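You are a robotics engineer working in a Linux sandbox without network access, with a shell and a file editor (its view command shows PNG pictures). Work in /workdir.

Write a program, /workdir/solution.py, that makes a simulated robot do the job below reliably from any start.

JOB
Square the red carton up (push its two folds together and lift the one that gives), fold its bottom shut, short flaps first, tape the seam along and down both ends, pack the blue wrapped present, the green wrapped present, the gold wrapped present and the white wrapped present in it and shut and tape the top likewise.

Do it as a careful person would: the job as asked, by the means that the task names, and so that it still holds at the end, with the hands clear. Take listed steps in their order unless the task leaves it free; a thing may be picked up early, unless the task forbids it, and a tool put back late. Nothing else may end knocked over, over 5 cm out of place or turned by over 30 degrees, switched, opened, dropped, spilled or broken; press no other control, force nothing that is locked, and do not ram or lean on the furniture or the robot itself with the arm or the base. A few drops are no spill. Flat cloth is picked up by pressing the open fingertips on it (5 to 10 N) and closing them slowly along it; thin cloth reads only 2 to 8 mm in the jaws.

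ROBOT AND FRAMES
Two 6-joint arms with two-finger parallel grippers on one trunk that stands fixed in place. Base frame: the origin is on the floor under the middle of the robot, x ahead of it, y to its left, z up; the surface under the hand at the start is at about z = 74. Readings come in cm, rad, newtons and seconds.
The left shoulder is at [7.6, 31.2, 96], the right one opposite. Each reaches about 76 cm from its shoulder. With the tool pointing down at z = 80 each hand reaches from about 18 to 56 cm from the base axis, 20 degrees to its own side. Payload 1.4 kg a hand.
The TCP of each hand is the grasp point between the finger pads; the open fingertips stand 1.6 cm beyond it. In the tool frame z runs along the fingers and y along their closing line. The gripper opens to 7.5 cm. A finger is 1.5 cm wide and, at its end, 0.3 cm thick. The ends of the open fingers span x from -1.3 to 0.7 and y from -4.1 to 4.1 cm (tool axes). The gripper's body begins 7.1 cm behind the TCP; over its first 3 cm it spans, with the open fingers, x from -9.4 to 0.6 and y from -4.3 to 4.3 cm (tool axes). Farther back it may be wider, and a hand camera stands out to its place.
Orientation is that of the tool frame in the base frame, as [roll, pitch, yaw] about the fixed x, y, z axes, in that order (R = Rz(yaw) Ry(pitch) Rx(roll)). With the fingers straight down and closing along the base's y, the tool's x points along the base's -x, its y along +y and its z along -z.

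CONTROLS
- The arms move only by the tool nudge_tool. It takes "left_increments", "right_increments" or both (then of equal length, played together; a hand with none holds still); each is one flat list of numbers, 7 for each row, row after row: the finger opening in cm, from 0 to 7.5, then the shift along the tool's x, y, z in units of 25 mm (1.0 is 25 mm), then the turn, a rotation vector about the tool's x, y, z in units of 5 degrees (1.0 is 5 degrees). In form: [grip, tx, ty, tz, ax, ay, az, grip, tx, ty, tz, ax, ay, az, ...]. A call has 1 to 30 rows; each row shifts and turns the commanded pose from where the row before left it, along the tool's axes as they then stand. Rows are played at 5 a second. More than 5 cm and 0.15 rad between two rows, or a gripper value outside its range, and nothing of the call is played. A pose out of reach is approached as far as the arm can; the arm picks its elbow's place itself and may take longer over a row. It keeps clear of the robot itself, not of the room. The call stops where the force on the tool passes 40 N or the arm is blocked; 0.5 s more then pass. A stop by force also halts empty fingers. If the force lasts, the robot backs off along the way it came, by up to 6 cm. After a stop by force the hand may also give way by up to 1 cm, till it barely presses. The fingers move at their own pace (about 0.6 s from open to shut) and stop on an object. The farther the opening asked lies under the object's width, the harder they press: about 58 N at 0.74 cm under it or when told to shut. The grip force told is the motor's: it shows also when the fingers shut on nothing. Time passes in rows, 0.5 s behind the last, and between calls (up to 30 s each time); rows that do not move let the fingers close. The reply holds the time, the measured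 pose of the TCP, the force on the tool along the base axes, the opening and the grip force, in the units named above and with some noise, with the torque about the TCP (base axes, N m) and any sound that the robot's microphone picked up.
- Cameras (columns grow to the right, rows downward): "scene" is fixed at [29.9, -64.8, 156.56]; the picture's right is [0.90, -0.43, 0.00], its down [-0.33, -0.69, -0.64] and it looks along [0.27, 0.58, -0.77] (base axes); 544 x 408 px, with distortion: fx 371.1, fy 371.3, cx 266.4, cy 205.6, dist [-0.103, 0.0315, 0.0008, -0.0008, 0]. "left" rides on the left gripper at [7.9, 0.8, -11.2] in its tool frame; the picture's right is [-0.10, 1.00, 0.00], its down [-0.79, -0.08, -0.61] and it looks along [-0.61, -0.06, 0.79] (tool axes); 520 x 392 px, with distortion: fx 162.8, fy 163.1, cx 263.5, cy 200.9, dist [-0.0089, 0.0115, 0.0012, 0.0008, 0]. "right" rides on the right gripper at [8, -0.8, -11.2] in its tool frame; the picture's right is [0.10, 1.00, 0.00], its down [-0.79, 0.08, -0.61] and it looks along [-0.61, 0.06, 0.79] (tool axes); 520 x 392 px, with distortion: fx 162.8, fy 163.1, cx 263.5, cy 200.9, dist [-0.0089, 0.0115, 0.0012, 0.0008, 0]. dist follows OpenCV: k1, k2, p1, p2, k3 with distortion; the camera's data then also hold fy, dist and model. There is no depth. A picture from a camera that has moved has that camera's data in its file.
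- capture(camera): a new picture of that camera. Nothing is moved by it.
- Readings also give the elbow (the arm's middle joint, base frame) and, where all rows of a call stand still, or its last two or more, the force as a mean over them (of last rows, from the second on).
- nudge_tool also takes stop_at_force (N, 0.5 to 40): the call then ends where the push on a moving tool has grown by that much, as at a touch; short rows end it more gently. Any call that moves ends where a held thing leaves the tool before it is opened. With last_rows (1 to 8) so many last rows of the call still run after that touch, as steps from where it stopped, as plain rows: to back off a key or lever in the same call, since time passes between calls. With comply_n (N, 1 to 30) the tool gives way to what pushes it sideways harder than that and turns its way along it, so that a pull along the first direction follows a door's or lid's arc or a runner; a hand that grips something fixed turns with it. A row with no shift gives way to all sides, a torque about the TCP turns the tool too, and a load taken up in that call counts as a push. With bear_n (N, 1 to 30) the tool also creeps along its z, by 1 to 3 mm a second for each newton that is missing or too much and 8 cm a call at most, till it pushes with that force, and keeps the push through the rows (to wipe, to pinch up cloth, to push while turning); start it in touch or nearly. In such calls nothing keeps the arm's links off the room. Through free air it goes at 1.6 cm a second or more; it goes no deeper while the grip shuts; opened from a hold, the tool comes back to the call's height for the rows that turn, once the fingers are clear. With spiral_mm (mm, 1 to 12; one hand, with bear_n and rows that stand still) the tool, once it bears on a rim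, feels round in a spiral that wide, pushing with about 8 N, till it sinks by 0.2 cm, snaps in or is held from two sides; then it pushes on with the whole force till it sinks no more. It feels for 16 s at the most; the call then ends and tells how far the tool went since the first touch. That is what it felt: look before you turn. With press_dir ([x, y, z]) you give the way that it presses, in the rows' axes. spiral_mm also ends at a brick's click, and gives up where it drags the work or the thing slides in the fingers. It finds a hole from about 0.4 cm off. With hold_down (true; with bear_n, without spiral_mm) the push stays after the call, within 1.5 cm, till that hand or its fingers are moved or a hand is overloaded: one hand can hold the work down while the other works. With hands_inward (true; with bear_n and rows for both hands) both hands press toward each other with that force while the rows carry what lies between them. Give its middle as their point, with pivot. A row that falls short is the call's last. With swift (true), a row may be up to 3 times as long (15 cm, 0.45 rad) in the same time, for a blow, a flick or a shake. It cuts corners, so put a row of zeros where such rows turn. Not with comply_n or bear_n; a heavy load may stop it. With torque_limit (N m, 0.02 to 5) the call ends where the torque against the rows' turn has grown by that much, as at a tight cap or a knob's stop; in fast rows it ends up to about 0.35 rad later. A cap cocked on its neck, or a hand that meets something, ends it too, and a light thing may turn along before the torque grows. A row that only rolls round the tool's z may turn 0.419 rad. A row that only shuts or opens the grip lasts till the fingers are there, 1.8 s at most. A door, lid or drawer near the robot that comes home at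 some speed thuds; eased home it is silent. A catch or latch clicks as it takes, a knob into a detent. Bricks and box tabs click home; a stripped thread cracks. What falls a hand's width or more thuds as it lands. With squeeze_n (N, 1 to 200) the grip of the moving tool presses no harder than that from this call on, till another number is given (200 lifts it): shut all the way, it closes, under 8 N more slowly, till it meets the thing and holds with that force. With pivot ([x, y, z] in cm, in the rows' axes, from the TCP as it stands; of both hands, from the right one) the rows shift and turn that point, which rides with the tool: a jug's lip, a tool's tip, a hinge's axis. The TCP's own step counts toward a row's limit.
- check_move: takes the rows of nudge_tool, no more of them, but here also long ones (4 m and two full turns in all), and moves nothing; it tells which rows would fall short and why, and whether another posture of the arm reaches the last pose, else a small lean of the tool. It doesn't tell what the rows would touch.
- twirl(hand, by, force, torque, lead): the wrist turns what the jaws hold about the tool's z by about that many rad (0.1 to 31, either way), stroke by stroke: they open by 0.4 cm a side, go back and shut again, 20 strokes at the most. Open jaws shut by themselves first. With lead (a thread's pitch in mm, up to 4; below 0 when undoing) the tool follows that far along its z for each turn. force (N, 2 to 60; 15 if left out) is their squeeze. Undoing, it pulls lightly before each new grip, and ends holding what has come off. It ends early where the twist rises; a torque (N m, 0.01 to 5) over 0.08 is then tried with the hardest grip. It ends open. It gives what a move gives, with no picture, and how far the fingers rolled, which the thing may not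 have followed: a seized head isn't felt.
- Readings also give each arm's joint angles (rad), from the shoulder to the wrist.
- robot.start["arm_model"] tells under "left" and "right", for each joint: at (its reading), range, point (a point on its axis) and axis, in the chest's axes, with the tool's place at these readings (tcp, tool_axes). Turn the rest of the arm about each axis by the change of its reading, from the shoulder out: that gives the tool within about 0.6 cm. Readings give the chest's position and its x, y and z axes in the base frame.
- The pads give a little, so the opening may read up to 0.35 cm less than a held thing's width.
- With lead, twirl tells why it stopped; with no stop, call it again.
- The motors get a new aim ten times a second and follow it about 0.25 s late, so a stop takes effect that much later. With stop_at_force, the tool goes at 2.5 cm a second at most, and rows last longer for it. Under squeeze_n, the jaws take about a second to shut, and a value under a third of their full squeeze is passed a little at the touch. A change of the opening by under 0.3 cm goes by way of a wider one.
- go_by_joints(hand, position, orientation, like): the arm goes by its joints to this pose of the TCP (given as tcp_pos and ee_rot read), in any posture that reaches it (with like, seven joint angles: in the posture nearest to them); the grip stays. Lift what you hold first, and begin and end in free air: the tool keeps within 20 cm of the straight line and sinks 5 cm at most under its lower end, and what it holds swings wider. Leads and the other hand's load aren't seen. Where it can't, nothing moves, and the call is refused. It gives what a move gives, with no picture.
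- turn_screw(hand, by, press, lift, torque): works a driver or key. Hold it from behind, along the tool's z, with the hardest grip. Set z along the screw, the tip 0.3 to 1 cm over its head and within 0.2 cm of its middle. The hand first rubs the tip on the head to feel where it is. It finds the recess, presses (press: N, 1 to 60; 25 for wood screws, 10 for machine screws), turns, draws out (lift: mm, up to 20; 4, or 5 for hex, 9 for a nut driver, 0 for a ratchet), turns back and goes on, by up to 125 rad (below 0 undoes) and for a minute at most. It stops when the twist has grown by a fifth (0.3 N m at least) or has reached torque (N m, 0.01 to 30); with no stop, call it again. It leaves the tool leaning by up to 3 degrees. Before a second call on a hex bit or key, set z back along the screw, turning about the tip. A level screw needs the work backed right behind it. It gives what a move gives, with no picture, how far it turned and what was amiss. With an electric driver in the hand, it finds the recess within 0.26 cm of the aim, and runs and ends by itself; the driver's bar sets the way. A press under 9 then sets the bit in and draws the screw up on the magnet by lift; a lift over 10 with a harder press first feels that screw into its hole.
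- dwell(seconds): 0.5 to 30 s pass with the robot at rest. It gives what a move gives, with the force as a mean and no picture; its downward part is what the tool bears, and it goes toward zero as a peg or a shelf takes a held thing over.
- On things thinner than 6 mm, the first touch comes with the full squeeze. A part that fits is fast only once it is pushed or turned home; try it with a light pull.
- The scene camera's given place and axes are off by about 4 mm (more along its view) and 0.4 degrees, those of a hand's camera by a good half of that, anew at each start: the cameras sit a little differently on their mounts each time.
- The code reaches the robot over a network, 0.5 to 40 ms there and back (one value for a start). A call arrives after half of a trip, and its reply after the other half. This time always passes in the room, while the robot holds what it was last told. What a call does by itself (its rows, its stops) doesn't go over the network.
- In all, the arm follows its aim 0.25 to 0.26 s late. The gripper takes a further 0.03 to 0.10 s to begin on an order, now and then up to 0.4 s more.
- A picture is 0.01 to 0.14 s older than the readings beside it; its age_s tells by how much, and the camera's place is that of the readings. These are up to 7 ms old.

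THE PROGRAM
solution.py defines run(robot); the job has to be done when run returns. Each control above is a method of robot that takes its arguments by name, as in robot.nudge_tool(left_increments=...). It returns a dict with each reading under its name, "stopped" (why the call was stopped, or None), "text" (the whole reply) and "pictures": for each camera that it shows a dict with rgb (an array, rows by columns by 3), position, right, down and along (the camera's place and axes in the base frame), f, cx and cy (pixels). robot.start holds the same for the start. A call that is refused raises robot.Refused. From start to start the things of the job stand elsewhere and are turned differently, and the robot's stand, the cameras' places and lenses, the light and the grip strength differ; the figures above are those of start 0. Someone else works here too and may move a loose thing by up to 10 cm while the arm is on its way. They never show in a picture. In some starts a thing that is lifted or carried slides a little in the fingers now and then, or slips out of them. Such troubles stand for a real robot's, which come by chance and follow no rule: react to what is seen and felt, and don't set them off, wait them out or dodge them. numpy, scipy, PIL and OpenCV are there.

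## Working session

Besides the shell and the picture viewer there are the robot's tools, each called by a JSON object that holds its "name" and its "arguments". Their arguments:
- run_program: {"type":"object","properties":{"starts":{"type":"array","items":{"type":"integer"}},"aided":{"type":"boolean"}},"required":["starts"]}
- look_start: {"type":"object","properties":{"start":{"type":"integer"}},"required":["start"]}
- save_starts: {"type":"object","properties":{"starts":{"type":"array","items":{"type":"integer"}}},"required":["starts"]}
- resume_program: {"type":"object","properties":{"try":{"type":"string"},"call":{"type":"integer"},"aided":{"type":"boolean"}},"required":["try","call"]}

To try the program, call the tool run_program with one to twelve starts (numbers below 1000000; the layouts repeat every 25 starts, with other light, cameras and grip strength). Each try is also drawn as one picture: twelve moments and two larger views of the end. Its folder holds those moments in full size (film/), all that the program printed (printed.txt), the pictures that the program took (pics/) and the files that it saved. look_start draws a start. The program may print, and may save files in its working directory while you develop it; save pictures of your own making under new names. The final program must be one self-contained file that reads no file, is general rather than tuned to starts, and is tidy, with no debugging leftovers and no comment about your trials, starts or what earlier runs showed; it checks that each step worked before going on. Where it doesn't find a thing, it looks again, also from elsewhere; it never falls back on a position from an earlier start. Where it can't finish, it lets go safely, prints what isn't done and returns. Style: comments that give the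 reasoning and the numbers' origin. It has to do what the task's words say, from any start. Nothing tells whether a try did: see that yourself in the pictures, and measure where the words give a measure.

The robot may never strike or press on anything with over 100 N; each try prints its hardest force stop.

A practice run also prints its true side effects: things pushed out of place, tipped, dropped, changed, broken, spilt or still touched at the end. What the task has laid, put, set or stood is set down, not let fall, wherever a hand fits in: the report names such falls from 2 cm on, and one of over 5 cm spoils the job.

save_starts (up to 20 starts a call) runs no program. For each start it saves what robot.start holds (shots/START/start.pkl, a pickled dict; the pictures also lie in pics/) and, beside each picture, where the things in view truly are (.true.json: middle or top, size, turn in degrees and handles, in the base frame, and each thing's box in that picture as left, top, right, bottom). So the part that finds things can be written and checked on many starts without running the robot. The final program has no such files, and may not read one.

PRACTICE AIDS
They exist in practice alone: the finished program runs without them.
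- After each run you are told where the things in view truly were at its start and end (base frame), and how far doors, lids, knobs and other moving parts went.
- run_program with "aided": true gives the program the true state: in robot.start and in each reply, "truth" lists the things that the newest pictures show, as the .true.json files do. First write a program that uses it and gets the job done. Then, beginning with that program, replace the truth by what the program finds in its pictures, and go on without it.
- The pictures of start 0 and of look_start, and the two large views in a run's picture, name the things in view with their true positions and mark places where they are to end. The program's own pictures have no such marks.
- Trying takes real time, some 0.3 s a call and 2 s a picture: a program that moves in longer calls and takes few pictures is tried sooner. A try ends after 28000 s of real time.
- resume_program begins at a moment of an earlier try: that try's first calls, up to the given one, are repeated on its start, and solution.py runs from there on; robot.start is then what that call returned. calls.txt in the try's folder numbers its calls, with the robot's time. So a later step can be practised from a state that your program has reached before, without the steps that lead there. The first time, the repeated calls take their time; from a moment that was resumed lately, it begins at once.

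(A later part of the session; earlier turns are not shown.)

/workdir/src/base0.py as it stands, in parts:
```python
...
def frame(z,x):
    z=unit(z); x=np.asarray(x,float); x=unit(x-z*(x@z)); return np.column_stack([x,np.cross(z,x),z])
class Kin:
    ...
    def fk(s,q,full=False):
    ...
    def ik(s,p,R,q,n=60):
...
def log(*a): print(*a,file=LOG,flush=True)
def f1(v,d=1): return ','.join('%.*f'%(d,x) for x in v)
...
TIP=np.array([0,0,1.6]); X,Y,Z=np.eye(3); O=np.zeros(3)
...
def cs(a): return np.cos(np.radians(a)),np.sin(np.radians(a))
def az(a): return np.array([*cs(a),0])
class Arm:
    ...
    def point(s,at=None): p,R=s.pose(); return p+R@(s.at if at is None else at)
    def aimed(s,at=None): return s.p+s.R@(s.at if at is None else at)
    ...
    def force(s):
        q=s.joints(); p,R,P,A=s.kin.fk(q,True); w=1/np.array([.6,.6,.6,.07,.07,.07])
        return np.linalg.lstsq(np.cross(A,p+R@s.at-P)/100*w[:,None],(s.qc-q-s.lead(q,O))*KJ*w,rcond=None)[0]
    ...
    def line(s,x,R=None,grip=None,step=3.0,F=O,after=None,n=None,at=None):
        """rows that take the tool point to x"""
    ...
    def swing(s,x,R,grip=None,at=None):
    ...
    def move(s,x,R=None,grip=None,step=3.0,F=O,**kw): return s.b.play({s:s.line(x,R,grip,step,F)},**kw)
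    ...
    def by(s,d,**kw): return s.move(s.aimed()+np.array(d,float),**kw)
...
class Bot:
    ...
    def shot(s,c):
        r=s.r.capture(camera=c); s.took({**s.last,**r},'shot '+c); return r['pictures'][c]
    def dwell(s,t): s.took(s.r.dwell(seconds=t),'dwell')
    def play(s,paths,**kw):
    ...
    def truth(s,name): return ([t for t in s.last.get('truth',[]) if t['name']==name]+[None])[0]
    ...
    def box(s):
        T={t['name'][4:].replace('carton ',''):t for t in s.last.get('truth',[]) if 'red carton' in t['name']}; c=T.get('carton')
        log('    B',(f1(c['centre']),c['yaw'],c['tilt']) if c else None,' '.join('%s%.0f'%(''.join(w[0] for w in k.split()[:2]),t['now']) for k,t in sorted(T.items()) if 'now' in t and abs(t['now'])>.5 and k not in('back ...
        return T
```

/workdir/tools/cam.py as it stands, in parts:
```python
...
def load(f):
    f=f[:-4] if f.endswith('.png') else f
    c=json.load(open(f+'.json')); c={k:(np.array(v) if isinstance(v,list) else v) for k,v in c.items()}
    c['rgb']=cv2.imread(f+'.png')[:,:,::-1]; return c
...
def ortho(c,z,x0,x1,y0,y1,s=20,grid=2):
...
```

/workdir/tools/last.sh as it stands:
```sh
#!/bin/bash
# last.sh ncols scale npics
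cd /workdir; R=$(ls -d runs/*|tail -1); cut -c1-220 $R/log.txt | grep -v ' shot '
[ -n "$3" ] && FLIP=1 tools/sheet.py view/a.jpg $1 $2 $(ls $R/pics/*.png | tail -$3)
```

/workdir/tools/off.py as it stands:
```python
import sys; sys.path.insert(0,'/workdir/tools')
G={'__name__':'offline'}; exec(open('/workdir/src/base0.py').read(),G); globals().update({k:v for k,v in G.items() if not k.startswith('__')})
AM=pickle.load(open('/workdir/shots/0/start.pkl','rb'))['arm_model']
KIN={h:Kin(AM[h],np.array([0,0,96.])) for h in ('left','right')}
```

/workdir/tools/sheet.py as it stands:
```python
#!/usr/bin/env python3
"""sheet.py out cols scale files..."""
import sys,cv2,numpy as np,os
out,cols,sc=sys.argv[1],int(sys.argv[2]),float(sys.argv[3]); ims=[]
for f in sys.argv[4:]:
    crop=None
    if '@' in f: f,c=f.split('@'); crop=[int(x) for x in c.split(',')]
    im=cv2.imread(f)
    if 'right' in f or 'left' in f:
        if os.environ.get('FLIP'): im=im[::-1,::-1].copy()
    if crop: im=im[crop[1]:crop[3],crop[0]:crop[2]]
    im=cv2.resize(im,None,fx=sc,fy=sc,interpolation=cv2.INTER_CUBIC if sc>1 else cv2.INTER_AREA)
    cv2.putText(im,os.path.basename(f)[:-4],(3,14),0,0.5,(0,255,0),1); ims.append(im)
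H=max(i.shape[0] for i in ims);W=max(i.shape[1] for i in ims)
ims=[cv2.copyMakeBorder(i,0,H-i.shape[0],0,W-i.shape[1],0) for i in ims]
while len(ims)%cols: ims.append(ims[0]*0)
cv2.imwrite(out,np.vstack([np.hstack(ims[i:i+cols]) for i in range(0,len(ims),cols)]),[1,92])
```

{"name": "run_program", "arguments": {"starts": [21], "aided": true}}

```text
start 21: the program ran to its end; ended at 93 s after 71 calls; force stops 2, the hardest at 40 N; side effects: none; picture: runs/016_start21/film.png
truly, at the start (base frame, cm): red carton middle [41.6, -10.3, 74.2], turned -83.0 degrees; wrapped present middle [34.5, 11.7, 75.9], turned 43.0 degrees; red carton inside top [37.2, -10.9, 82.3], turned -83.0 degrees; wrapped present middle [40.6, 25.3, 76.0], turned 15.0 degrees; wrapped present middle [54.5, 6.0, 75.7], turned -2.0 degrees; wrapped present middle [54.7, 18.6, 76.0], turned 50.0 degrees; red carton left bottom flap middle [32.5, -8.4, 74.8], turned to 0.0 degrees (shut 90.0, open 0.0); red carton front bottom flap middle [32.5, -11.5, 74.2], turned to 0.0 degrees (shut 90.0, open 0.0); red carton left wall middle [41.2, -7.3, 74.8], turned to 2.0 degrees (shut 90.0, open 0.0); red carton back bottom flap middle [34.5, -27.3, 75.1], turned to 0.0 degrees (shut 90.0, open 0.0); red carton back wall middle [43.6, -26.2, 75.1], turned to 178.0 degrees (shut 90.0, open 0.0); red carton left top flap middle [49.9, -6.3, 74.8], turned to 0.0 degrees (shut 90.0, open 0.0); red carton front top flap middle [50.6, -9.2, 74.2], turned to 0.0 degrees (shut 90.0, open 0.0); red carton back top flap middle [52.6, -25.1, 75.1], turned to 0.0 degrees (shut 90.0, open 0.0)
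truly, at the end (base frame, cm): red carton middle [41.5, -11.9, 74.2], turned -79.0 degrees; wrapped present middle [34.5, 11.7, 75.9], turned 43.0 degrees; red carton inside top [37.1, -12.7, 82.3], turned -79.0 degrees; wrapped present middle [40.6, 25.3, 76.0], turned 15.0 degrees; wrapped present middle [54.5, 6.0, 75.7], turned -2.0 degrees; wrapped present middle [54.7, 18.6, 76.0], turned 50.0 degrees; red carton left wall middle [41.0, -8.9, 74.8], turned to 2.0 degrees (shut 90.0, open 0.0); red carton left bottom flap middle [32.4, -10.5, 74.9], turned to -0.6 degrees (shut 90.0, open 0.0); red carton right wall middle [45.0, -30.6, 74.5], turned to 2.0 degrees (shut 90.0, open 0.0); red carton right bottom flap middle [36.4, -32.2, 74.5], turned to 0.2 degrees (shut 90.0, open 0.0); red carton back wall middle [44.4, -27.6, 75.1], turned to 178.0 degrees (shut 90.0, open 0.0); red carton front bottom flap middle [32.5, -13.6, 74.2], turned to 1.0 degrees (shut 90.0, open 0.0); red carton back bottom flap middle [35.5, -29.3, 75.1], turned to 0.1 degrees (shut 90.0, open 0.0); red carton left top flap middle [49.6, -7.3, 74.8], turned to 0.0 degrees (shut 90.0, open 0.0); blue tape gun middle [54.7, -54.3, 76.9], turned -2.0 degrees; red carton front top flap middle [50.5, -10.2, 74.2], turned to 0.0 degrees (shut 90.0, open 0.0)
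truly, parts that move: red carton left bottom flap turns from 90 (shut) to 0 (open) degrees: 0 at the start, -0.7 to 0 on the way, -0.6 at the end; red carton front bottom flap turns from 90 (shut) to 0 (open) degrees: 0 at the start, 0 to 1 on the way, 1 at the end; red carton left wall turns from 90 (shut) to 0 (open) degrees: 2 at the start, 2 to 13.1 on the way, 2 at the end; red carton back bottom flap turns from 90 (shut) to 0 (open) degrees: 0 at the start, 0 to 0.1 on the way, 0.1 at the end; red carton back wall turns from 90 (shut) to 0 (open) degrees: 178 at the start, 166.9 to 178 on the way, 178 at the end; red carton left top flap turns from 90 (shut) to 0 (open) degrees: 0 at the start, 0 to 0 on the way, 0 at the end; red carton front top flap turns from 90 (shut) to 0 (open) degrees: 0 at the start, 0 to 0 on the way, 0 at the end; red carton back top flap turns from 90 (shut) to 0 (open) degrees: 0 at the start, 0 to 0.1 on the way, 0.1 at the end
```

```bash
cd /workdir; tools/last.sh; cat $(ls -d runs/*|tail -1)/printed.txt | tail -2
```

```text
(40, 0, 40, 0.4) tab -0.01 -0.04:
    5 7 L 0.3,0.1 R -0.6,0.0 Fr -6,-0 tilt 0 th 2.0
    9 16 L 0.4,0.3 R -1.0,3.0 Fr -14,-0 tilt 4 th 2.0
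    10 19 L 0.5,0.3 R -1.3,3.2 Fr -17,-1 tilt 0 th 13.1
(40, 0, 40, 0.7) tab -0.02 -0.08:
    17 7 L 0.3,0.2 R -0.6,0.1 Fr -6,-1 tilt 0 th 2.0
    19 10 L 0.4,0.3 R -0.9,2.6 Fr -8,1 tilt 3 th 4.3
    20 13 L 0.4,0.4 R -1.1,2.9 Fr -11,0 tilt 0 th 11.5
(40, 0, 40, 1.0) tab -0.00 0.00:
    27 7 L 0.2,0.1 R -0.6,0.0 Fr -6,-0 tilt 0 th 2.0
    29 10 L 0.3,0.2 R -0.9,2.6 Fr -8,0 tilt 4 th 2.0
    30 13 L 0.4,0.2 R -1.1,2.8 Fr -11,-0 tilt 0 th 12.1
(40, 0, 40, 1.3) tab 0.01 -0.03:
    37 7 L 0.8,0.1 R -1.9,0.4 Fr -3,-1 tilt 1 th 2.0
   !! 39 ['stopped in row 2 (right hand): the held thing left the tool; the commanded pose is now the measured one']
(40, 0, 30, 1.0) tab -0.02 -0.04:
    44 7 L 0.2,0.1 R -0.6,0.0 Fr -6,-1 tilt 0 th 2.0
    46 10 L 0.3,0.2 R -0.9,2.5 Fr -8,0 tilt 3 th 2.8
    47 13 L 0.3,0.2 R -1.2,2.7 Fr -11,0 tilt 0 th 10.9
   !! 53 ['stopped in row 7 (left hand): the force on the tool passed its limit at 40 N (the readings are from after the stop); the commanded pose is now the mea']
(40, 0, 30, 1.5) tab -0.02 -0.02:
(30, 0, 40, 0.7) tab 0.02 -0.04:
    60 7 L 0.5,0.3 R -0.5,0.2 Fr -6,-1 tilt 0 th 2.0
    62 10 L 0.6,0.4 R -0.7,2.5 Fr -8,1 tilt 3 th 2.6
    63 13 L 0.7,0.4 R -0.9,2.7 Fr -11,0 tilt 0 th 10.8
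   !! 69 ['stopped in row 7 (left hand): the force on the tool passed its limit at 40 N (the readings are from after the stop); the commanded pose is now the mea']
(30, 0, 30, 0.5) tab -0.01 0.01:
```

```bash
cd /workdir; cat > src/sq.py <<'E'
def square(b,over):
    L,R=b.L,b.R; QUIET[0]=True
    tl,gl,tr,gr=40,0,40,.75
    b.shot('scene'); T=b.truth('red carton')
    c=np.array(T['centre'][:2]+[74]); e=az(T['yaw']); t=np.cross(Z,e)
    F1=c-11*e-2*t; F2=c+27*e-2*t
    RL=frame(e*np.tan(np.radians(tl))-Z+0.15*t,-t); RR=frame(-e*np.tan(np.radians(tr))-Z+0.15*t,-t)
    L.at=TIP+[0,np.sign(RL[2,1])*-(gl/2+.3),0]; R.at=TIP+[0,np.sign(RR[2,1])*-(gr/2+.3),0]
    A=F1-.6*cs(tl)[0]*e; B=F2+(.6+gr)*cs(tr)[0]*e
    b.play({L:L.swing(A-1.2*e+3*Z,RL,gl),R:R.swing(B+1.2*e+3*Z,RR,gr)})
    b.play({L:L.line(A-1.2*e,F=-2*Z,step=.6),R:R.line(B+1.2*e,F=-2*Z,step=.6)})
    A[2]=L.point()[2]; B[2]=R.point()[2]
    for P,up in [(1,0),(7,0),(7,2.5),(10,2.5),(13,2.5),(16,2.5),(19,2.5),(22,2.5)]:
        ok=b.play({L:L.line(A,F=P*e-(3 if P>1 else 1)*Z,step=.5 if P>1 else .15),R:R.line(B+up*Z,F=-P*e-(0 if up else 1)*Z,step=.5 if P>1 else .15)})
        if b.truth('red carton left wall')['now']>8: break
    A=L.point(); A[2]=74; R.at=TIP; H=A+(22+.46)*e+.35*Z
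    def arc(a,r=16): return H+r*(cs(a)[0]*e+cs(a)[1]*Z)
    off=R.point()-arc(11); log('P',P,'off',off@e,off[2])
    def st(a): log(b.n,a,'R e',f1(R.point()-R.aimed()),'F',f1([R.force()@e,R.force()[2]])); b.box()
    for a,P in [(20,9),(30,6),(45,4),(60,3),(70,3)]:
        b.play({L:L.line(A,F=P*e-2*Z,step=1),R:R.line(arc(a)+off*(1-a/140),F=-P*e,step=1)})
    st(70)
    zt=RR[:,2]; nest=1.0*zt
    b.play({L:L.line(A,F=3*e-2*Z),R:R.line(arc(75)+nest,grip=3,F=3*zt,step=.4)}); st(75)
    R.move(arc(88)+nest,F=-2*e-5*Z,step=1); st(88)
    L.move(A-5*e+2*Z,step=1.5); L.by(-7*e+12*Z)
    for a in list(range(100,over,12))+[over]:
        R.move(arc(a)+nest,F=-1*e-4*Z,step=1); st(a)
    for a in list(range(over-15,90,-15))+[90]:
        R.move(arc(a)+nest-.5*zt,step=1); st(a)
    b.shot('scene')
    for a in (80,70):
        R.move(arc(a)+nest-2*zt,step=1); st(a)
    R.by(-6*zt); st('off'); b.dwell(10); b.box(); b.shot('scene')
E
cat > src/e1.py <<'E'
def run(robot):
    b=Bot(robot); square(b,150)
E
cat src/base0.py src/sq.py src/e1.py > solution.py
```

```text
(no output)
```

{"name": "run_program", "arguments": {"starts": [21], "aided": true}}

```text
start 21: the program ran to its end; ended at 52 s after 33 calls; force stops 0; side effects: none; picture: runs/017_start21/film.png
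truly, at the start (base frame, cm): red carton middle [41.6, -10.3, 74.2], turned -83.0 degrees; wrapped present middle [34.5, 11.7, 75.9], turned 43.0 degrees; red carton inside top [37.2, -10.9, 82.3], turned -83.0 degrees; wrapped present middle [40.6, 25.3, 76.0], turned 15.0 degrees; wrapped present middle [54.5, 6.0, 75.7], turned -2.0 degrees; wrapped present middle [54.7, 18.6, 76.0], turned 50.0 degrees; red carton left bottom flap middle [32.5, -8.4, 74.8], turned to 0.0 degrees (shut 90.0, open 0.0); red carton front bottom flap middle [32.5, -11.5, 74.2], turned to 0.0 degrees (shut 90.0, open 0.0); red carton left wall middle [41.2, -7.3, 74.8], turned to 2.0 degrees (shut 90.0, open 0.0); red carton back bottom flap middle [34.5, -27.3, 75.1], turned to 0.0 degrees (shut 90.0, open 0.0); red carton back wall middle [43.6, -26.2, 75.1], turned to 178.0 degrees (shut 90.0, open 0.0); red carton left top flap middle [49.9, -6.3, 74.8], turned to 0.0 degrees (shut 90.0, open 0.0); red carton front top flap middle [50.6, -9.2, 74.2], turned to 0.0 degrees (shut 90.0, open 0.0); red carton back top flap middle [52.6, -25.1, 75.1], turned to 0.0 degrees (shut 90.0, open 0.0)
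truly, at the end (base frame, cm): red carton middle [40.2, -7.8, 74.2], turned -90.0 degrees; wrapped present middle [34.8, 13.7, 75.9], turned 39.0 degrees; red carton inside top [35.7, -7.8, 82.3], turned -90.0 degrees; wrapped present middle [40.6, 25.3, 76.0], turned 15.0 degrees; wrapped present middle [55.2, 9.7, 75.7], turned -16.0 degrees; wrapped present middle [54.7, 18.6, 76.0], turned 50.0 degrees; red carton left wall middle [40.1, 2.9, 82.4], turned to 86.0 degrees (shut 90.0, open 0.0); red carton left bottom flap middle [31.4, 2.7, 82.4], turned to 1.3 degrees (shut 90.0, open 0.0); red carton left top flap middle [48.8, 2.8, 82.4], turned to 1.3 degrees (shut 90.0, open 0.0); red carton right wall middle [40.3, -19.5, 82.3], turned to 86.0 degrees (shut 90.0, open 0.0); red carton right top flap middle [49.0, -19.4, 82.3], turned to -0.0 degrees (shut 90.0, open 0.0); red carton right bottom flap middle [31.5, -19.6, 82.3], turned to -0.0 degrees (shut 90.0, open 0.0); red carton back wall middle [40.2, -8.9, 90.5], turned to 94.0 degrees (shut 90.0, open 0.0); red carton back bottom flap middle [31.1, -8.9, 90.5], turned to -0.1 degrees (shut 90.0, open 0.0); red carton back top flap middle [49.3, -8.8, 90.5], turned to -0.4 degrees (shut 90.0, open 0.0); red carton front bottom flap middle [31.0, -7.8, 74.2], turned to 1.0 degrees (shut 90.0, open 0.0)
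truly, parts that move: red carton left bottom flap turns from 90 (shut) to 0 (open) degrees: 0 at the start, 0 to 2.4 on the way, 1.3 at the end; red carton front bottom flap turns from 90 (shut) to 0 (open) degrees: 0 at the start, 0 to 1.1 on the way, 1 at the end; red carton left wall turns from 90 (shut) to 0 (open) degrees: 2 at the start, 2 to 135 on the way, 86 at the end; red carton back bottom flap turns from 90 (shut) to 0 (open) degrees: 0 at the start, -0.1 to 0 on the way, -0.1 at the end; red carton back wall turns from 90 (shut) to 0 (open) degrees: 178 at the start, 45 to 178 on the way, 94 at the end; red carton left top flap turns from 90 (shut) to 0 (open) degrees: 0 at the start, 0 to 2.8 on the way, 1.3 at the end; red carton front top flap turns from 90 (shut) to 0 (open) degrees: 0 at the start, 0 to 0.3 on the way, 0.2 at the end; red carton back top flap turns from 90 (shut) to 0 (open) degrees: 0 at the start, -0.4 to 0 on the way, -0.4 at the end
```

```bash
cd /workdir; tools/last.sh 2 1 2 | paste - - | cut -c1-150; cat $(ls -d runs/*|tail -1)/printed.txt | tail -2
```

```text
P 13 off -0.7954400240218338 0.16391299353773547	13 70 R e -0.1,0.4,0.1 F -1.9,0.1
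    B ('41.4,-10.5,74.4', -84.0, 1) lw72	14 75 R e 0.2,-0.1,-0.2 F -1.4,-1.7
    B ('41.5,-10.5,74.3', -83.0, 0) lw80	15 88 R e 0.1,0.1,-0.6 F -0.5,-2.8
    B ('41.5,-10.5,74.3', -83.0, 1) lw94	18 100 R e -0.1,-0.2,-0.8 F 0.1,-1.7
    B ('41.5,-10.5,74.2', -83.0, 0) lw105	19 112 R e -0.1,-0.3,-1.0 F 0.2,-1.0
    B ('41.5,-10.5,74.2', -83.0, 0) lt2 lw117	20 124 R e -0.3,-0.4,-0.9 F -0.4,-1.1
    B ('40.8,-10.2,74.2', -87.0, 0) lt2 lw128	21 136 R e 0.0,-0.4,-0.2 F -2.0,-3.8
    B ('40.3,-9.4,74.2', -90.0, 0) fb1 lt3 lw135	22 148 R e 0.7,0.0,2.2 F -6.8,-12.0
    B ('40.7,-7.0,74.2', -89.0, 0) fb1 lb2 lt3 lw135	23 150 R e 0.8,0.1,2.6 F -7.4,-13.5
    B ('40.8,-6.6,74.2', -89.0, 0) fb1 lb2 lt3 lw135	24 135 R e -0.4,0.6,0.1 F 3.2,0.7
    B ('40.2,-7.8,74.2', -90.0, 0) fb1 lb1 lt1 lw130	25 120 R e -0.4,0.4,-0.3 F 3.1,2.3
    B ('40.2,-7.8,74.2', -90.0, 0) fb1 lb1 lt1 lw124	26 105 R e -0.0,0.2,0.1 F 0.5,0.2
    B ('40.2,-7.8,74.2', -90.0, 0) fb1 lb1 lt1 lw93	27 90 R e -0.1,0.2,0.1 F 0.4,0.3
    B ('40.2,-7.8,74.2', -90.0, 0) fb1 lb1 lt1 lw86	29 80 R e -0.1,0.3,0.0 F 0.9,0.8
    B ('40.2,-7.8,74.2', -90.0, 0) fb1 lb1 lt1 lw86 rw86	30 70 R e -0.1,0.3,-0.1 F 1.0,1.3
    B ('40.2,-7.8,74.2', -90.0, 0) fb1 lb1 lt1 lw86 rw86	31 off R e -0.0,0.3,-0.1 F 0.8,1.0
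    B ('40.2,-7.8,74.2', -90.0, 0) fb1 lb1 lt1 lw86 rw86	    B ('40.2,-7.8,74.2', -90.0, 0) fb1 lb1 lt1 lw86 rw86
```

```bash
cd /workdir; cat > /tmp/reach.py <<'E'
import sys; sys.path.insert(0,'/workdir/tools')
from off import *
from multiprocessing import Pool
k=KIN['right']; print(k.lim.T)
def tool(beta,us=2.5):
    cb,sb=cs(beta); return frame(-Z*cb+X*sb,-X if beta>=0 else -X),np.array([us,0,-.3])
def ev(a):
    beta,h,cx,cy=a
    Rt,P=tool(beta); f=az(h); worst=9; qs=[]
    for top in (92.4,84.6):
        q=QH
        for s,dz,g in [(0,1.3,45),(12.6,1.3,70),(12.6,-5,82),(12.6,1.3,70),(5,1.3,48),(-12.6,1.3,35),(-12.6,-5,32),(-12.6,-5,70)]:
            c,n=cs(g); u=f*c-Z*n; v=f*n+Z*c; G=np.column_stack([u,v,np.cross(u,v)])
            x=np.array([cx,cy,top+dz])+s*f; p=x+G@(P-[23.4,-3.3,0])
            q,e=k.ik(p,G@Rt,q,80)
            m=min((q-k.lim[:,0]).min(),(k.lim[:,1]-q).min(),q[2]-.45)
            worst=min(worst,m if e<.05 else -e); qs.append(q)
    return worst,a,np.min(qs,0),np.max(qs,0)
A=[(b,h,x,y) for b in (0,20,40,55) for h in (-90,-70,-50,-30,-10,10) for x in (38,44,50) for y in (-5,-15,-25)]
r=Pool(8).map(ev,A)
for b in (0,20,40,55):
  for h in (-90,-70,-50,-30,-10,10):
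    print(b,h,' '.join('%5.2f'%max(-9,x[0]) for x in r if x[1][:2]==(b,h)))
E
nproc; time python3 /tmp/reach.py
```

```text
2
[[-2.58 -1.54  0.03 -1.54  0.03 -2.06]
 [ 3.02  2.06  3.05  1.54  3.11  2.06]]
0 -90 -9.00 -9.00 -9.00 -9.00 -9.00 -9.00 -9.00 -9.00 -9.00
0 -70 -9.00 -9.00 -9.00 -9.00 -9.00 -9.00 -9.00 -9.00 -9.00
0 -50 -9.00 -9.00 -9.00 -9.00 -9.00 -9.00 -9.00 -9.00 -9.00
0 -30 -9.00 -9.00 -9.00 -9.00 -9.00 -9.00 -9.00 -9.00 -9.00
0 -10 -9.00 -9.00 -9.00 -9.00 -9.00 -9.00 -9.00 -9.00 -9.00
0 10 -9.00 -9.00 -9.00 -9.00 -9.00 -9.00 -9.00 -9.00 -9.00
20 -90 -9.00 -9.00 -9.00 -9.00 -9.00 -9.00 -9.00 -9.00 -9.00
20 -70 -9.00 -9.00 -9.00 -9.00 -9.00 -9.00 -9.00 -9.00 -9.00
20 -50 -9.00 -9.00 -9.00 -9.00 -9.00 -9.00 -9.00 -9.00 -9.00
20 -30 -9.00 -9.00 -9.00 -9.00 -9.00 -7.71 -9.00 -9.00 -6.94
20 -10 -9.00 -9.00 -9.00 -8.91 -8.33 -9.00 -7.56 -9.00 -9.00
20 10 -7.41 -9.00 -9.00 -9.00 -9.00 -9.00 -9.00 -9.00 -9.00
40 -90 -9.00 -9.00 -9.00 -9.00 -9.00 -9.00 -9.00 -9.00 -9.00
40 -70 -9.00 -9.00 -9.00 -9.00 -9.00 -9.00 -9.00 -9.00 -9.00
40 -50 -9.00 -9.00 -9.00 -9.00 -9.00 -9.00 -9.00 -9.00 -9.00
40 -30 -9.00 -9.00 -9.00 -9.00 -9.00 -9.00 -9.00 -9.00 -7.23
40 -10 -9.00 -9.00 -9.00 -7.28 -4.77 -9.00 -9.00 -9.00 -9.00
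40 10 -9.00 -9.00 -9.00 -9.00 -9.00 -9.00 -9.00 -9.00 -9.00
55 -90 -9.00 -9.00 -9.00 -9.00 -9.00 -9.00 -9.00 -9.00 -9.00
55 -70 -9.00 -9.00 -9.00 -9.00 -9.00 -9.00 -9.00 -9.00 -9.00
55 -50 -9.00 -9.00 -9.00 -9.00 -9.00 -9.00 -9.00 -9.00 -9.00
55 -30 -9.00 -9.00 -9.00 -9.00 -9.00 -9.00 -9.00 -9.00 -9.00
55 -10 -9.00 -9.00 -9.00 -9.00 -9.00 -9.00 -9.00 -9.00 -6.22
55 10 -9.00 -9.00 -9.00 -9.00 -9.00 -9.00 -9.00 -9.00 -9.00
real	0m33.816s
user	1m6.265s
sys	0m0.136s
```

```bash
cd /workdir; python3 - <<'E'
import sys; sys.path.insert(0,'/workdir/tools')
from off import *
np.set_printoptions(precision=3)
for h in ('left','right'):
    k=KIN[h]; p,R,P,A=k.fk(np.array([0,0,np.pi/2,0,np.pi/2,0]),True); print(h); print(np.c_[P,A]); print(p); print(R)
print(AM['right'].keys())
import pickle
for s in (1,5,21,30):
    st=pickle.load(open('shots/%d/start.pkl'%s,'rb')); k=Kin(st['arm_model']['right'],np.array([0,0,96.])); p,R,P,A=k.fk(np.array([0,0,np.pi/2,0,np.pi/2,0]),True); print(s,p,P[0],P[1],st['chest position'])
E
```

```text
left
[[  6.     30.     91.91    0.      0.     -1.   ]
 [  8.001  29.995  96.      0.      1.      0.   ]
 [  8.008  29.998 122.403   0.      1.      0.   ]
 [ 32.506  29.992 128.402   0.      1.      0.   ]
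 [ 39.909  29.997 132.352   0.     -0.      1.   ]
 [ 43.437  30.003 128.396  -1.      0.      0.   ]]
[ 56.536  29.994 123.996]
[[-0.  0.  1.]
 [ 0.  1. -0.]
 [-1.  0. -0.]]
right
[[  6.    -30.     91.91    0.      0.      1.   ]
 [  8.002 -30.001  96.     -0.      1.      0.   ]
 [  7.998 -29.998 122.397  -0.      1.     -0.   ]
 [ 32.503 -29.997 128.404  -0.      1.      0.   ]
 [ 39.903 -30.001 132.35   -0.     -0.     -1.   ]
 [ 43.433 -30.003 128.4     1.      0.      0.   ]]
[ 56.536 -29.998 123.997]
[[ 0. -0.  1.]
 [ 0.  1.  0.]
 [-1.  0.  0.]]
dict_keys(['at', 'range', 'point', 'axis', 'slides', 'tcp', 'tool_axes'])
1 [ 56.522 -29.994 124.005] [  6.   -30.    91.91] [  8.    -29.994  96.   ] [-0.01, 0.0, 96.0]
5 [ 56.532 -30.001 123.996] [  6.   -30.    91.91] [  8.001 -29.998  96.   ] [-0.01, 0.01, 96.01]
21 [ 56.531 -29.997 124.001] [  6.   -30.    91.91] [  7.998 -29.996  96.   ] [0.01, 0.0, 96.01]
30 [ 56.533 -29.995 124.   ] [  6.   -30.    91.91] [  8.002 -29.999  96.   ] [-0.01, 0.0, 96.01]
```

```bash
cd /workdir; cat >> tools/off.py <<'E'

LIM=KIN['right'].lim
def aik(side,p,R):
    """side +1 left, -1 right; p (...,3), R (...,3,3) -> q (...,6), margin"""
    z=R[...,2]; x=R[...,0]; W=p-16.63*z-4.4*x-np.array([6,30*side,96.])
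    psi=np.arctan2(W[...,1],W[...,0]); c,s=np.cos(psi),np.sin(psi)
    r=np.stack([c,s,0*c],-1); l=np.stack([-s,c,0*c],-1)
    yaw=np.arcsin(np.clip((z*l).sum(-1),-1,1)); phi=np.arctan2(-z[...,2],(z*r).sum(-1))
    n=np.sin(phi)[...,None]*r+np.cos(phi)[...,None]*Z
    roll=np.arctan2((np.cross(-n,x)*z).sum(-1),(-n*x).sum(-1))
    a=(W*r).sum(-1)-2-7.4*np.cos(phi); h=W[...,2]+7.4*np.sin(phi); d=np.hypot(a,h); l1=26.4; l2=np.hypot(24.5,6); 
    ce=(d*d-l1*l1-l2*l2)/(2*l1*l2); el=np.arccos(np.clip(ce,-1,1))
    q2=np.arctan2(a,h)-np.arctan2(l2*np.sin(el),l1+l2*np.cos(el)); q3=el+np.arctan2(6,24.5)
    q=np.stack([-side*psi,q2,q3,phi-q2-q3+np.pi/2,np.pi/2+side*yaw,-side*roll],-1)
    lim=KIN['left' if side>0 else 'right'].lim
    m=np.minimum(q-lim[:,0],lim[:,1]-q); m[...,2]=np.minimum(m[...,2],(l1+l2-d)/10)
    return q,m
E
cat > /tmp/reach.py <<'E'
import sys; sys.path.insert(0,'/workdir/tools')
from off import *
for side,h in ((1,'left'),(-1,'right')):
    q=np.array([.3,.4,1.4,.7,1.1,.9]); print(aik(side,*KIN[h].fk(q))[0])
def tool(beta,us=2.5):
    cb,sb=cs(beta); return frame(-Z*cb+X*sb,-X),np.array([us,0,-.3])
def ev(beta,h,cx,cy,top):
    Rt,P=tool(beta); f=az(h); out=[]
    for s,dz,g in [(12.6,-5,82),(12.6,1.3,70),(5,1.3,48),(-12.6,1.3,35),(-12.6,-5,32),(-12.6,-5,65)]:
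        c,n=cs(g); u=f*c-Z*n; v=f*n+Z*c; G=np.column_stack([u,v,np.cross(u,v)])
        x=np.array([cx,cy,top+dz])+s*f; p=x+G@(P-[23.4,-3.3,0]); q,m=aik(-1,p,G@Rt); out.append((m.min(),m.argmin()+1))
    return out
for top in (92.4,84.6):
  r=[(min(ev(b,h,x,y,top))[0],b,h,x,y) for b in (-30,-15,0,15,30,45) for h in range(-150,100,15) for x in (38,44,50) for y in (-5,-15,-25)]
  for b in (-30,-15,0,15,30,45):
    for x in sorted([x for x in r if x[1]==b])[::-1][:3]: print(top,'%.2f'%x[0],x[1:],' '.join('%.2f/%d'%o for o in ev(*x[1:],top)))
E
python3 /tmp/reach.py
```

```text
[0.3 0.4 1.4 0.7 1.1 0.9]
[0.3 0.4 1.4 0.7 1.1 0.9]
92.4 -0.60 (-30, -105, 50, -5) -0.60/4 -0.40/6 -0.04/6 0.18/3 0.15/3 -0.09/6
92.4 -0.73 (-30, -120, 50, -25) -0.73/6 -0.53/6 -0.10/6 0.15/6 0.18/6 -0.18/4
92.4 -0.76 (-30, -105, 50, -15) -0.76/6 -0.56/6 -0.13/6 0.13/6 0.16/6 -0.20/6
92.4 -0.53 (-15, -120, 50, -5) -0.46/4 -0.22/6 0.08/6 -0.51/3 -0.53/3 -0.02/3
92.4 -0.56 (-15, -105, 38, -5) -0.56/4 -0.33/6 0.03/6 0.23/6 0.26/6 -0.07/4
92.4 -0.57 (-15, -120, 44, -15) -0.57/6 -0.36/6 0.01/6 0.22/6 0.24/6 -0.05/6
92.4 -0.94 (0, 0, 50, -5) -0.94/6 -0.73/6 -0.35/6 -0.12/6 -0.07/6 -0.65/6
92.4 -0.94 (0, 0, 44, -5) -0.94/6 -0.73/6 -0.35/6 -0.12/6 -0.07/6 -0.65/6
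92.4 -0.94 (0, 0, 38, -5) -0.94/6 -0.73/6 -0.35/6 -0.12/6 -0.20/3 -0.65/6
92.4 -0.13 (15, 15, 38, -5) -0.13/4 0.22/5 0.21/5 0.15/5 0.12/3 0.21/5
92.4 -0.17 (15, -15, 44, -25) -0.05/4 0.17/4 0.18/5 -0.17/4 0.08/4 0.20/5
92.4 -0.18 (15, 0, 44, -15) -0.18/4 0.10/4 0.19/5 0.12/5 0.10/5 0.20/5
92.4 -0.09 (30, 0, 44, -5) -0.03/3 0.17/6 0.17/6 0.00/6 0.02/6 -0.09/6
92.4 -0.10 (30, -15, 44, -25) -0.10/4 0.18/4 0.45/5 0.00/4 -0.00/4 0.44/4
92.4 -0.11 (30, -15, 50, -15) -0.08/3 0.15/6 0.15/6 0.00/6 0.02/6 -0.11/6
92.4 -0.24 (45, 15, 38, -5) -0.24/3 0.04/4 0.44/6 0.16/2 -0.17/2 0.38/6
92.4 -0.26 (45, -30, 50, -25) -0.07/3 0.16/6 0.11/6 -0.26/6 -0.25/6 -0.20/6
92.4 -0.27 (45, 0, 44, -5) -0.27/3 0.06/3 0.16/6 -0.14/6 -0.13/6 -0.09/6
84.6 -0.80 (-30, -90, 50, -5) -0.80/6 -0.60/6 -0.18/4 0.09/6 0.13/6 -0.27/6
84.6 -0.82 (-30, -45, 50, -15) -0.64/6 -0.81/6 -0.81/6 -0.45/4 -0.64/4 -0.82/6
84.6 -0.83 (-30, -30, 44, -5) -0.62/6 -0.79/6 -0.82/6 -0.49/4 -0.69/4 -0.83/4
84.6 -0.70 (-15, -105, 50, -5) -0.70/6 -0.50/6 -0.11/6 0.04/3 -0.07/3 -0.24/6
84.6 -0.72 (-15, -120, 50, -15) -0.72/4 -0.43/6 -0.06/6 0.16/6 0.14/3 -0.15/6
84.6 -0.75 (-15, -120, 50, -5) -0.75/4 -0.39/4 0.01/4 -0.50/3 -0.61/3 -0.09/3
84.6 -0.94 (0, 0, 50, -5) -0.94/6 -0.73/6 -0.35/6 -0.12/6 -0.52/4 -0.65/6
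84.6 -0.94 (0, 0, 44, -5) -0.94/6 -0.73/6 -0.35/6 -0.12/6 -0.92/4 -0.65/6
84.6 -0.94 (0, -15, 50, -5) -0.94/6 -0.73/6 -0.35/6 -0.12/6 -0.45/4 -0.65/6
84.6 0.06 (15, -15, 44, -25) 0.22/5 0.21/5 0.18/5 0.13/5 0.06/3 0.20/5
84.6 -0.02 (15, 0, 44, -15) 0.11/3 0.22/5 0.19/5 0.12/5 -0.02/3 0.20/5
84.6 -0.13 (15, -15, 50, -25) -0.13/3 0.22/5 0.21/5 0.11/3 -0.12/3 0.22/5
84.6 -0.03 (30, -15, 44, -25) 0.31/4 0.48/5 0.45/5 0.22/4 -0.03/3 0.42/3
84.6 -0.11 (30, 0, 44, -15) 0.12/3 0.48/4 0.46/5 0.18/3 -0.11/3 0.46/5
84.6 -0.18 (30, -15, 50, -25) -0.15/3 0.28/3 0.49/5 0.12/3 -0.18/3 0.49/5
84.6 -0.13 (45, -15, 50, -15) 0.03/3 0.19/6 0.15/6 -0.13/6 -0.11/6 -0.11/6
84.6 -0.14 (45, 0, 44, -5) 0.09/3 0.20/6 0.16/6 -0.14/6 -0.13/6 -0.09/6
84.6 -0.20 (45, -15, 44, -25) 0.25/4 0.48/4 0.48/6 -0.20/2 -0.13/4 0.47/3
```

```bash
cd /workdir; cat > /tmp/reach.py <<'E'
import sys; sys.path.insert(0,'/workdir/tools')
from off import *
def tool(beta,us):
    cb,sb=cs(beta); return frame(-Z*cb+X*sb,-X),np.array([us,0,-.3])
def ev(beta,us,h,C,top):
    Rt,P=tool(beta,us); f=az(h); out=[]
    for s,dz,g in [(12.6,-4.5,72),(12.6,1.3,62),(0,1.3,48),(-12.6,1.3,45),(-12.6,-4.5,45),(-12.6,-4.5,68)]:
        c,n=cs(g); u=f*c-Z*n; v=f*n+Z*c; G=np.column_stack([u,v,np.cross(u,v)])
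        x=C+(top+dz)*Z+s*f; p=x+G@(P-[23.4,-3.3,0]); out.append(aik(-1,p,np.broadcast_to(G@Rt,p.shape+(3,))))
    return np.array([o[0] for o in out]),np.array([o[1] for o in out])
xs=np.arange(34,58,3.); ys=np.arange(0,-40,-4.); C=np.stack([*np.meshgrid(xs,ys,indexing='ij'),np.zeros((len(xs),len(ys)))],-1)
for top in (92.4,84.6):
  for b in (15,22,30,38,45):
    r=[]
    for h in range(-60,40,5):
        q,m=ev(b,4,h,C,top); w=m.min((0,3)); i=np.unravel_index(w.argmax(),w.shape); r.append((w.max(),h,C[i][:2],(w>.12).sum(),m[:,i[0],i[1]]))
    for x in sorted(r,key=lambda x:-x[0])[:2]: print(top,b,'%.2f'%x[0],x[1:4],' '.join('%.2f/%d'%(o.min(),o.argmin()+1) for o in x[4]))
for top in (92.4,84.6):
  best=np.max([ev(28,4,h,C,top)[1].min((0,3)) for h in range(-60,40,5)],0); bh=np.argmax([ev(28,4,h,C,top)[1].min((0,3)) for h in range(-60,40,5)],0)*5-60
  print(top,ys)
  for x,r,h in zip(xs,best,bh): print(x,' '.join('%5.2f(%3d)'%(max(a,-.99),b) for a,b in zip(r,h)))
q,m=ev(28,4,-15,np.array([[44,-20,0.]]),92.4); print(q[:,0])
E
python3 /tmp/reach.py
```

```text
92.4 15 0.23 (0, array([ 46., -12.]), np.int64(4)) 0.23/5 0.24/5 0.25/5 0.28/5 0.25/3 0.25/5
92.4 15 0.23 (20, array([37.,  0.]), np.int64(4)) 0.23/5 0.23/5 0.24/5 0.26/5 0.25/3 0.24/5
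92.4 22 0.30 (-15, array([ 46., -24.]), np.int64(4)) 0.35/5 0.34/5 0.33/5 0.31/5 0.30/3 0.34/5
92.4 22 0.29 (10, array([40., -8.]), np.int64(6)) 0.34/5 0.34/5 0.32/5 0.29/5 0.29/5 0.33/5
92.4 30 0.38 (20, array([34., -4.]), np.int64(4)) 0.43/4 0.47/5 0.45/5 0.38/5 0.38/3 0.46/5
92.4 30 0.37 (5, array([ 40., -12.]), np.int64(5)) 0.43/4 0.47/5 0.45/5 0.39/5 0.37/3 0.46/5
92.4 38 0.38 (5, array([ 40., -12.]), np.int64(4)) 0.41/4 0.51/6 0.52/6 0.46/4 0.38/2 0.48/4
92.4 38 0.38 (-20, array([ 46., -28.]), np.int64(5)) 0.39/4 0.49/6 0.49/6 0.48/6 0.38/3 0.48/6
92.4 45 0.35 (-20, array([ 46., -28.]), np.int64(4)) 0.35/4 0.46/6 0.44/6 0.36/6 0.35/2 0.41/6
92.4 45 0.34 (10, array([40., -8.]), np.int64(3)) 0.35/4 0.45/6 0.43/6 0.34/6 0.34/6 0.40/6
84.6 15 0.18 (15, array([43., -4.]), np.int64(4)) 0.18/3 0.21/5 0.20/5 0.18/5 0.18/5 0.21/5
84.6 15 0.17 (-10, array([ 52., -20.]), np.int64(3)) 0.19/3 0.24/5 0.25/5 0.26/5 0.17/3 0.24/5
84.6 22 0.25 (-25, array([ 46., -36.]), np.int64(3)) 0.33/5 0.31/5 0.26/5 0.25/5 0.25/5 0.33/5
84.6 22 0.25 (-20, array([ 46., -32.]), np.int64(2)) 0.33/5 0.31/5 0.26/5 0.25/5 0.25/5 0.33/5
84.6 30 0.32 (25, array([37., -4.]), np.int64(3)) 0.39/4 0.44/5 0.37/5 0.32/4 0.32/3 0.45/5
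84.6 30 0.31 (0, array([ 46., -20.]), np.int64(3)) 0.31/3 0.44/5 0.37/5 0.33/5 0.33/5 0.45/5
84.6 38 0.31 (-5, array([ 46., -24.]), np.int64(6)) 0.39/4 0.56/4 0.49/5 0.33/4 0.31/3 0.56/4
84.6 38 0.30 (35, array([34.,  0.]), np.int64(1)) 0.30/3 0.50/4 0.48/5 0.31/4 0.35/3 0.52/4
84.6 45 0.31 (35, array([34.,  0.]), np.int64(1)) 0.35/3 0.55/4 0.61/5 0.38/4 0.31/3 0.56/4
84.6 45 0.30 (15, array([ 43., -12.]), np.int64(7)) 0.30/3 0.52/4 0.59/5 0.35/4 0.34/3 0.54/4
92.4 [  0.  -4.  -8. -12. -16. -20. -24. -28. -32. -36.]
34.0  0.36( 25)  0.34( 20)  0.15( 10) -0.15(  0) -0.68( 30) -0.51(-15) -0.43(-25) -0.32(-35) -0.29(-45) -0.32(-50)
37.0  0.30( 20)  0.29( 20)  0.31( 10)  0.22(  5)  0.06( -5) -0.20(-15) -0.62(-25) -0.68(  5) -0.69(  0) -0.57(-45)
40.0  0.20( 15)  0.25( 15)  0.34( 10)  0.35(  5)  0.23( -5)  0.31(-10)  0.01(-20)  0.17(-25) -0.06(-30)  0.01(-40)
43.0  0.05( 10)  0.19( 10)  0.27(  5)  0.30(  5)  0.32(  0)  0.31(-10)  0.35(-15)  0.20(-20)  0.26(-30)  0.31(-35)
46.0 -0.07(  5)  0.09(  5)  0.10(  5)  0.25(  0)  0.30( -5)  0.31(-10)  0.32(-15)  0.34(-20)  0.36(-25)  0.36(-30)
49.0 -0.15(  5) -0.05(  0)  0.05(  0)  0.12( -5)  0.13(-10)  0.18(-10)  0.23(-15)  0.24(-20)  0.23(-25)  0.19(-35)
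52.0 -0.22(  0) -0.16( -5) -0.04( -5) -0.05(-10)  0.06(-10)  0.13(-15)  0.14(-20)  0.14(-25)  0.14(-30)  0.13(-35)
55.0 -0.29( -5) -0.26(-10) -0.16(-10) -0.12(-10) -0.05(-15) -0.06(-20) -0.04(-20)  0.00(-25)  0.02(-30)  0.01(-35)
84.6 [  0.  -4.  -8. -12. -16. -20. -24. -28. -32. -36.]
34.0  0.26( 30)  0.21( 25)  0.12( 15)  0.04(  5) -0.33( 20) -0.25(-15) -0.15(-25) -0.04(-35) -0.29(-45) -0.09(-50)
37.0  0.17( 25)  0.29( 25)  0.16( 15)  0.05(  5) -0.12(  0) -0.26(-10) -0.32(  5) -0.33(  0) -0.33(-10) -0.32(-15)
40.0  0.12( 20)  0.24( 20)  0.23( 15)  0.24( 10)  0.12(  0)  0.03(-10)  0.08(-15) -0.09(-25)  0.07(-30)  0.08(-35)
43.0  0.12( 15)  0.16( 15)  0.22( 15)  0.30( 10)  0.24(  5)  0.17( -5)  0.19(-10)  0.08(-20)  0.13(-25)  0.16(-30)
46.0  0.11( 10)  0.14( 10)  0.16( 10)  0.17(  5)  0.21(  5)  0.29(  0)  0.20(-10)  0.23(-15)  0.26(-20)  0.28(-25)
49.0 -0.02(  5)  0.12(  5)  0.10(  5)  0.12(  0)  0.15(  0)  0.21( -5)  0.22(-10)  0.23(-15)  0.24(-20)  0.25(-25)
52.0 -0.13(  0) -0.01(  0)  0.03(  0)  0.14( -5)  0.11( -5)  0.14(-10)  0.12(-15)  0.11(-20)  0.11(-25)  0.11(-30)
55.0 -0.22( -5) -0.13( -5) -0.03( -5) -0.03(-10)  0.05(-10)  0.13(-15)  0.11(-20)  0.10(-25)  0.09(-30)  0.07(-35)
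[[-0.19  0.49  1.38  0.84  0.51  1.71]
 [-0.18  0.28  1.51  0.74  0.53  1.71]
 [-0.12 -0.46  2.34  0.36  0.59  1.76]
 [ 0.13 -1.15  2.59  0.61  0.81  1.95]
 [ 0.13 -1.26  2.83  0.48  0.81  1.95]
 [-0.07 -0.63  2.47  0.64  0.58  1.89]]
```

```bash
cd /workdir; cat > tools/lay.py <<'E'
import sys; sys.path.insert(0,'/workdir/tools')
from cam import *; import glob
S=3.2; x0,x1,y0,y1=10,90,-72,38; ims=[]
def px(p): return (int((y1-p[1])*S),int((x1-p[0])*S))
def rect(im,c,yaw,a0,a1,b0,b1,col):
    e=np.array([np.cos(np.radians(yaw)),np.sin(np.radians(yaw))]); t=np.array([-e[1],e[0]]); c=np.array(c[:2])
    cv2.polylines(im,[np.array([px(c+a*e+b*t) for a,b in((a0,b0),(a1,b0),(a1,b1),(a0,b1))])],True,col,1)
for s in range(25):
    c=load('shots/%d/pics/000_scene'%s); im=ortho(c,74,x0,x1,y0,y1,S,0); T={}
    for f in glob.glob('shots/%d/pics/*.true.json'%s):
        for t in json.load(open(f)): T[t['name']+str(t.get('size'))]=t
    for t in T.values():
        if t['name']=='red carton': rect(im,t['centre'],t['yaw'],-11,27,-13.2,13.2,(255,255,255))
        elif t['name']=='wrapped present': a,b=t['size'][:2]; rect(im,t['centre'],t['yaw'],-a/2,a/2,-b/2,b/2,(0,255,0))
        elif 'gun' in t['name']: rect(im,t['handles'][0],t['yaw'],-6,25,-4.5,8,(255,255,0))
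        elif 'leaflet' in t['name']: a,b=t['size'][:2]; rect(im,t['centre'],t['yaw'],-a/2,a/2,-b/2,b/2,(255,0,255))
    cv2.circle(im,px((45,-20)),3,(0,255,255),-1); cv2.circle(im,px((42,0)),3,(255,0,0),-1)
    cv2.putText(im,str(s),(3,16),0,.6,(0,255,255),2); ims.append(im)
cv2.imwrite('view/a.jpg',np.vstack([np.hstack(ims[i:i+5]) for i in range(0,25,5)]),[1,92])
E
python3 tools/lay.py
```

```text
Traceback (most recent call last):
  File "/workdir/tools/lay.py", line 11, in <module>
    for t in json.load(open(f)): T[t['name']+str(t.get('size'))]=t
                                   ~^^^^^^^^
TypeError: string indices must be integers, not 'str'
```

View /workdir/view/a.jpg

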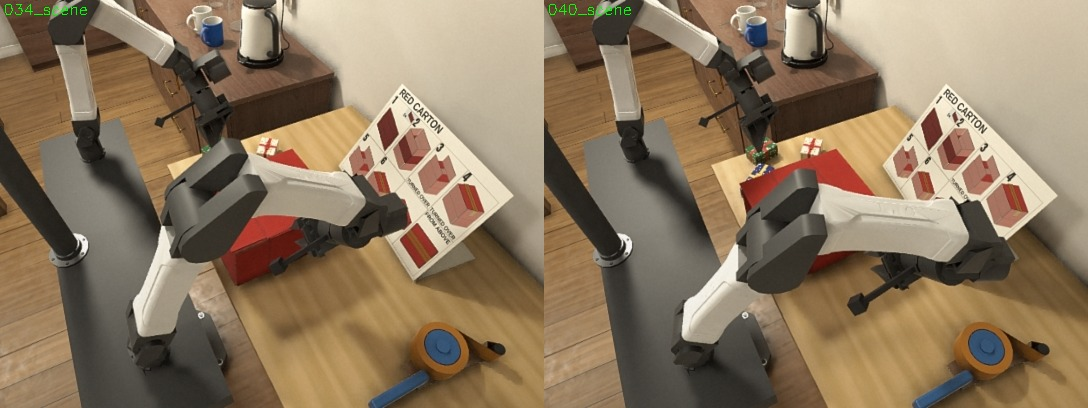

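```bash
cd /workdir; sed -i "s/for t in json.load(open(f)):/for t in json.load(open(f))['things']:/" tools/lay.py; python3 tools/lay.py
```

```text
(no output)
```

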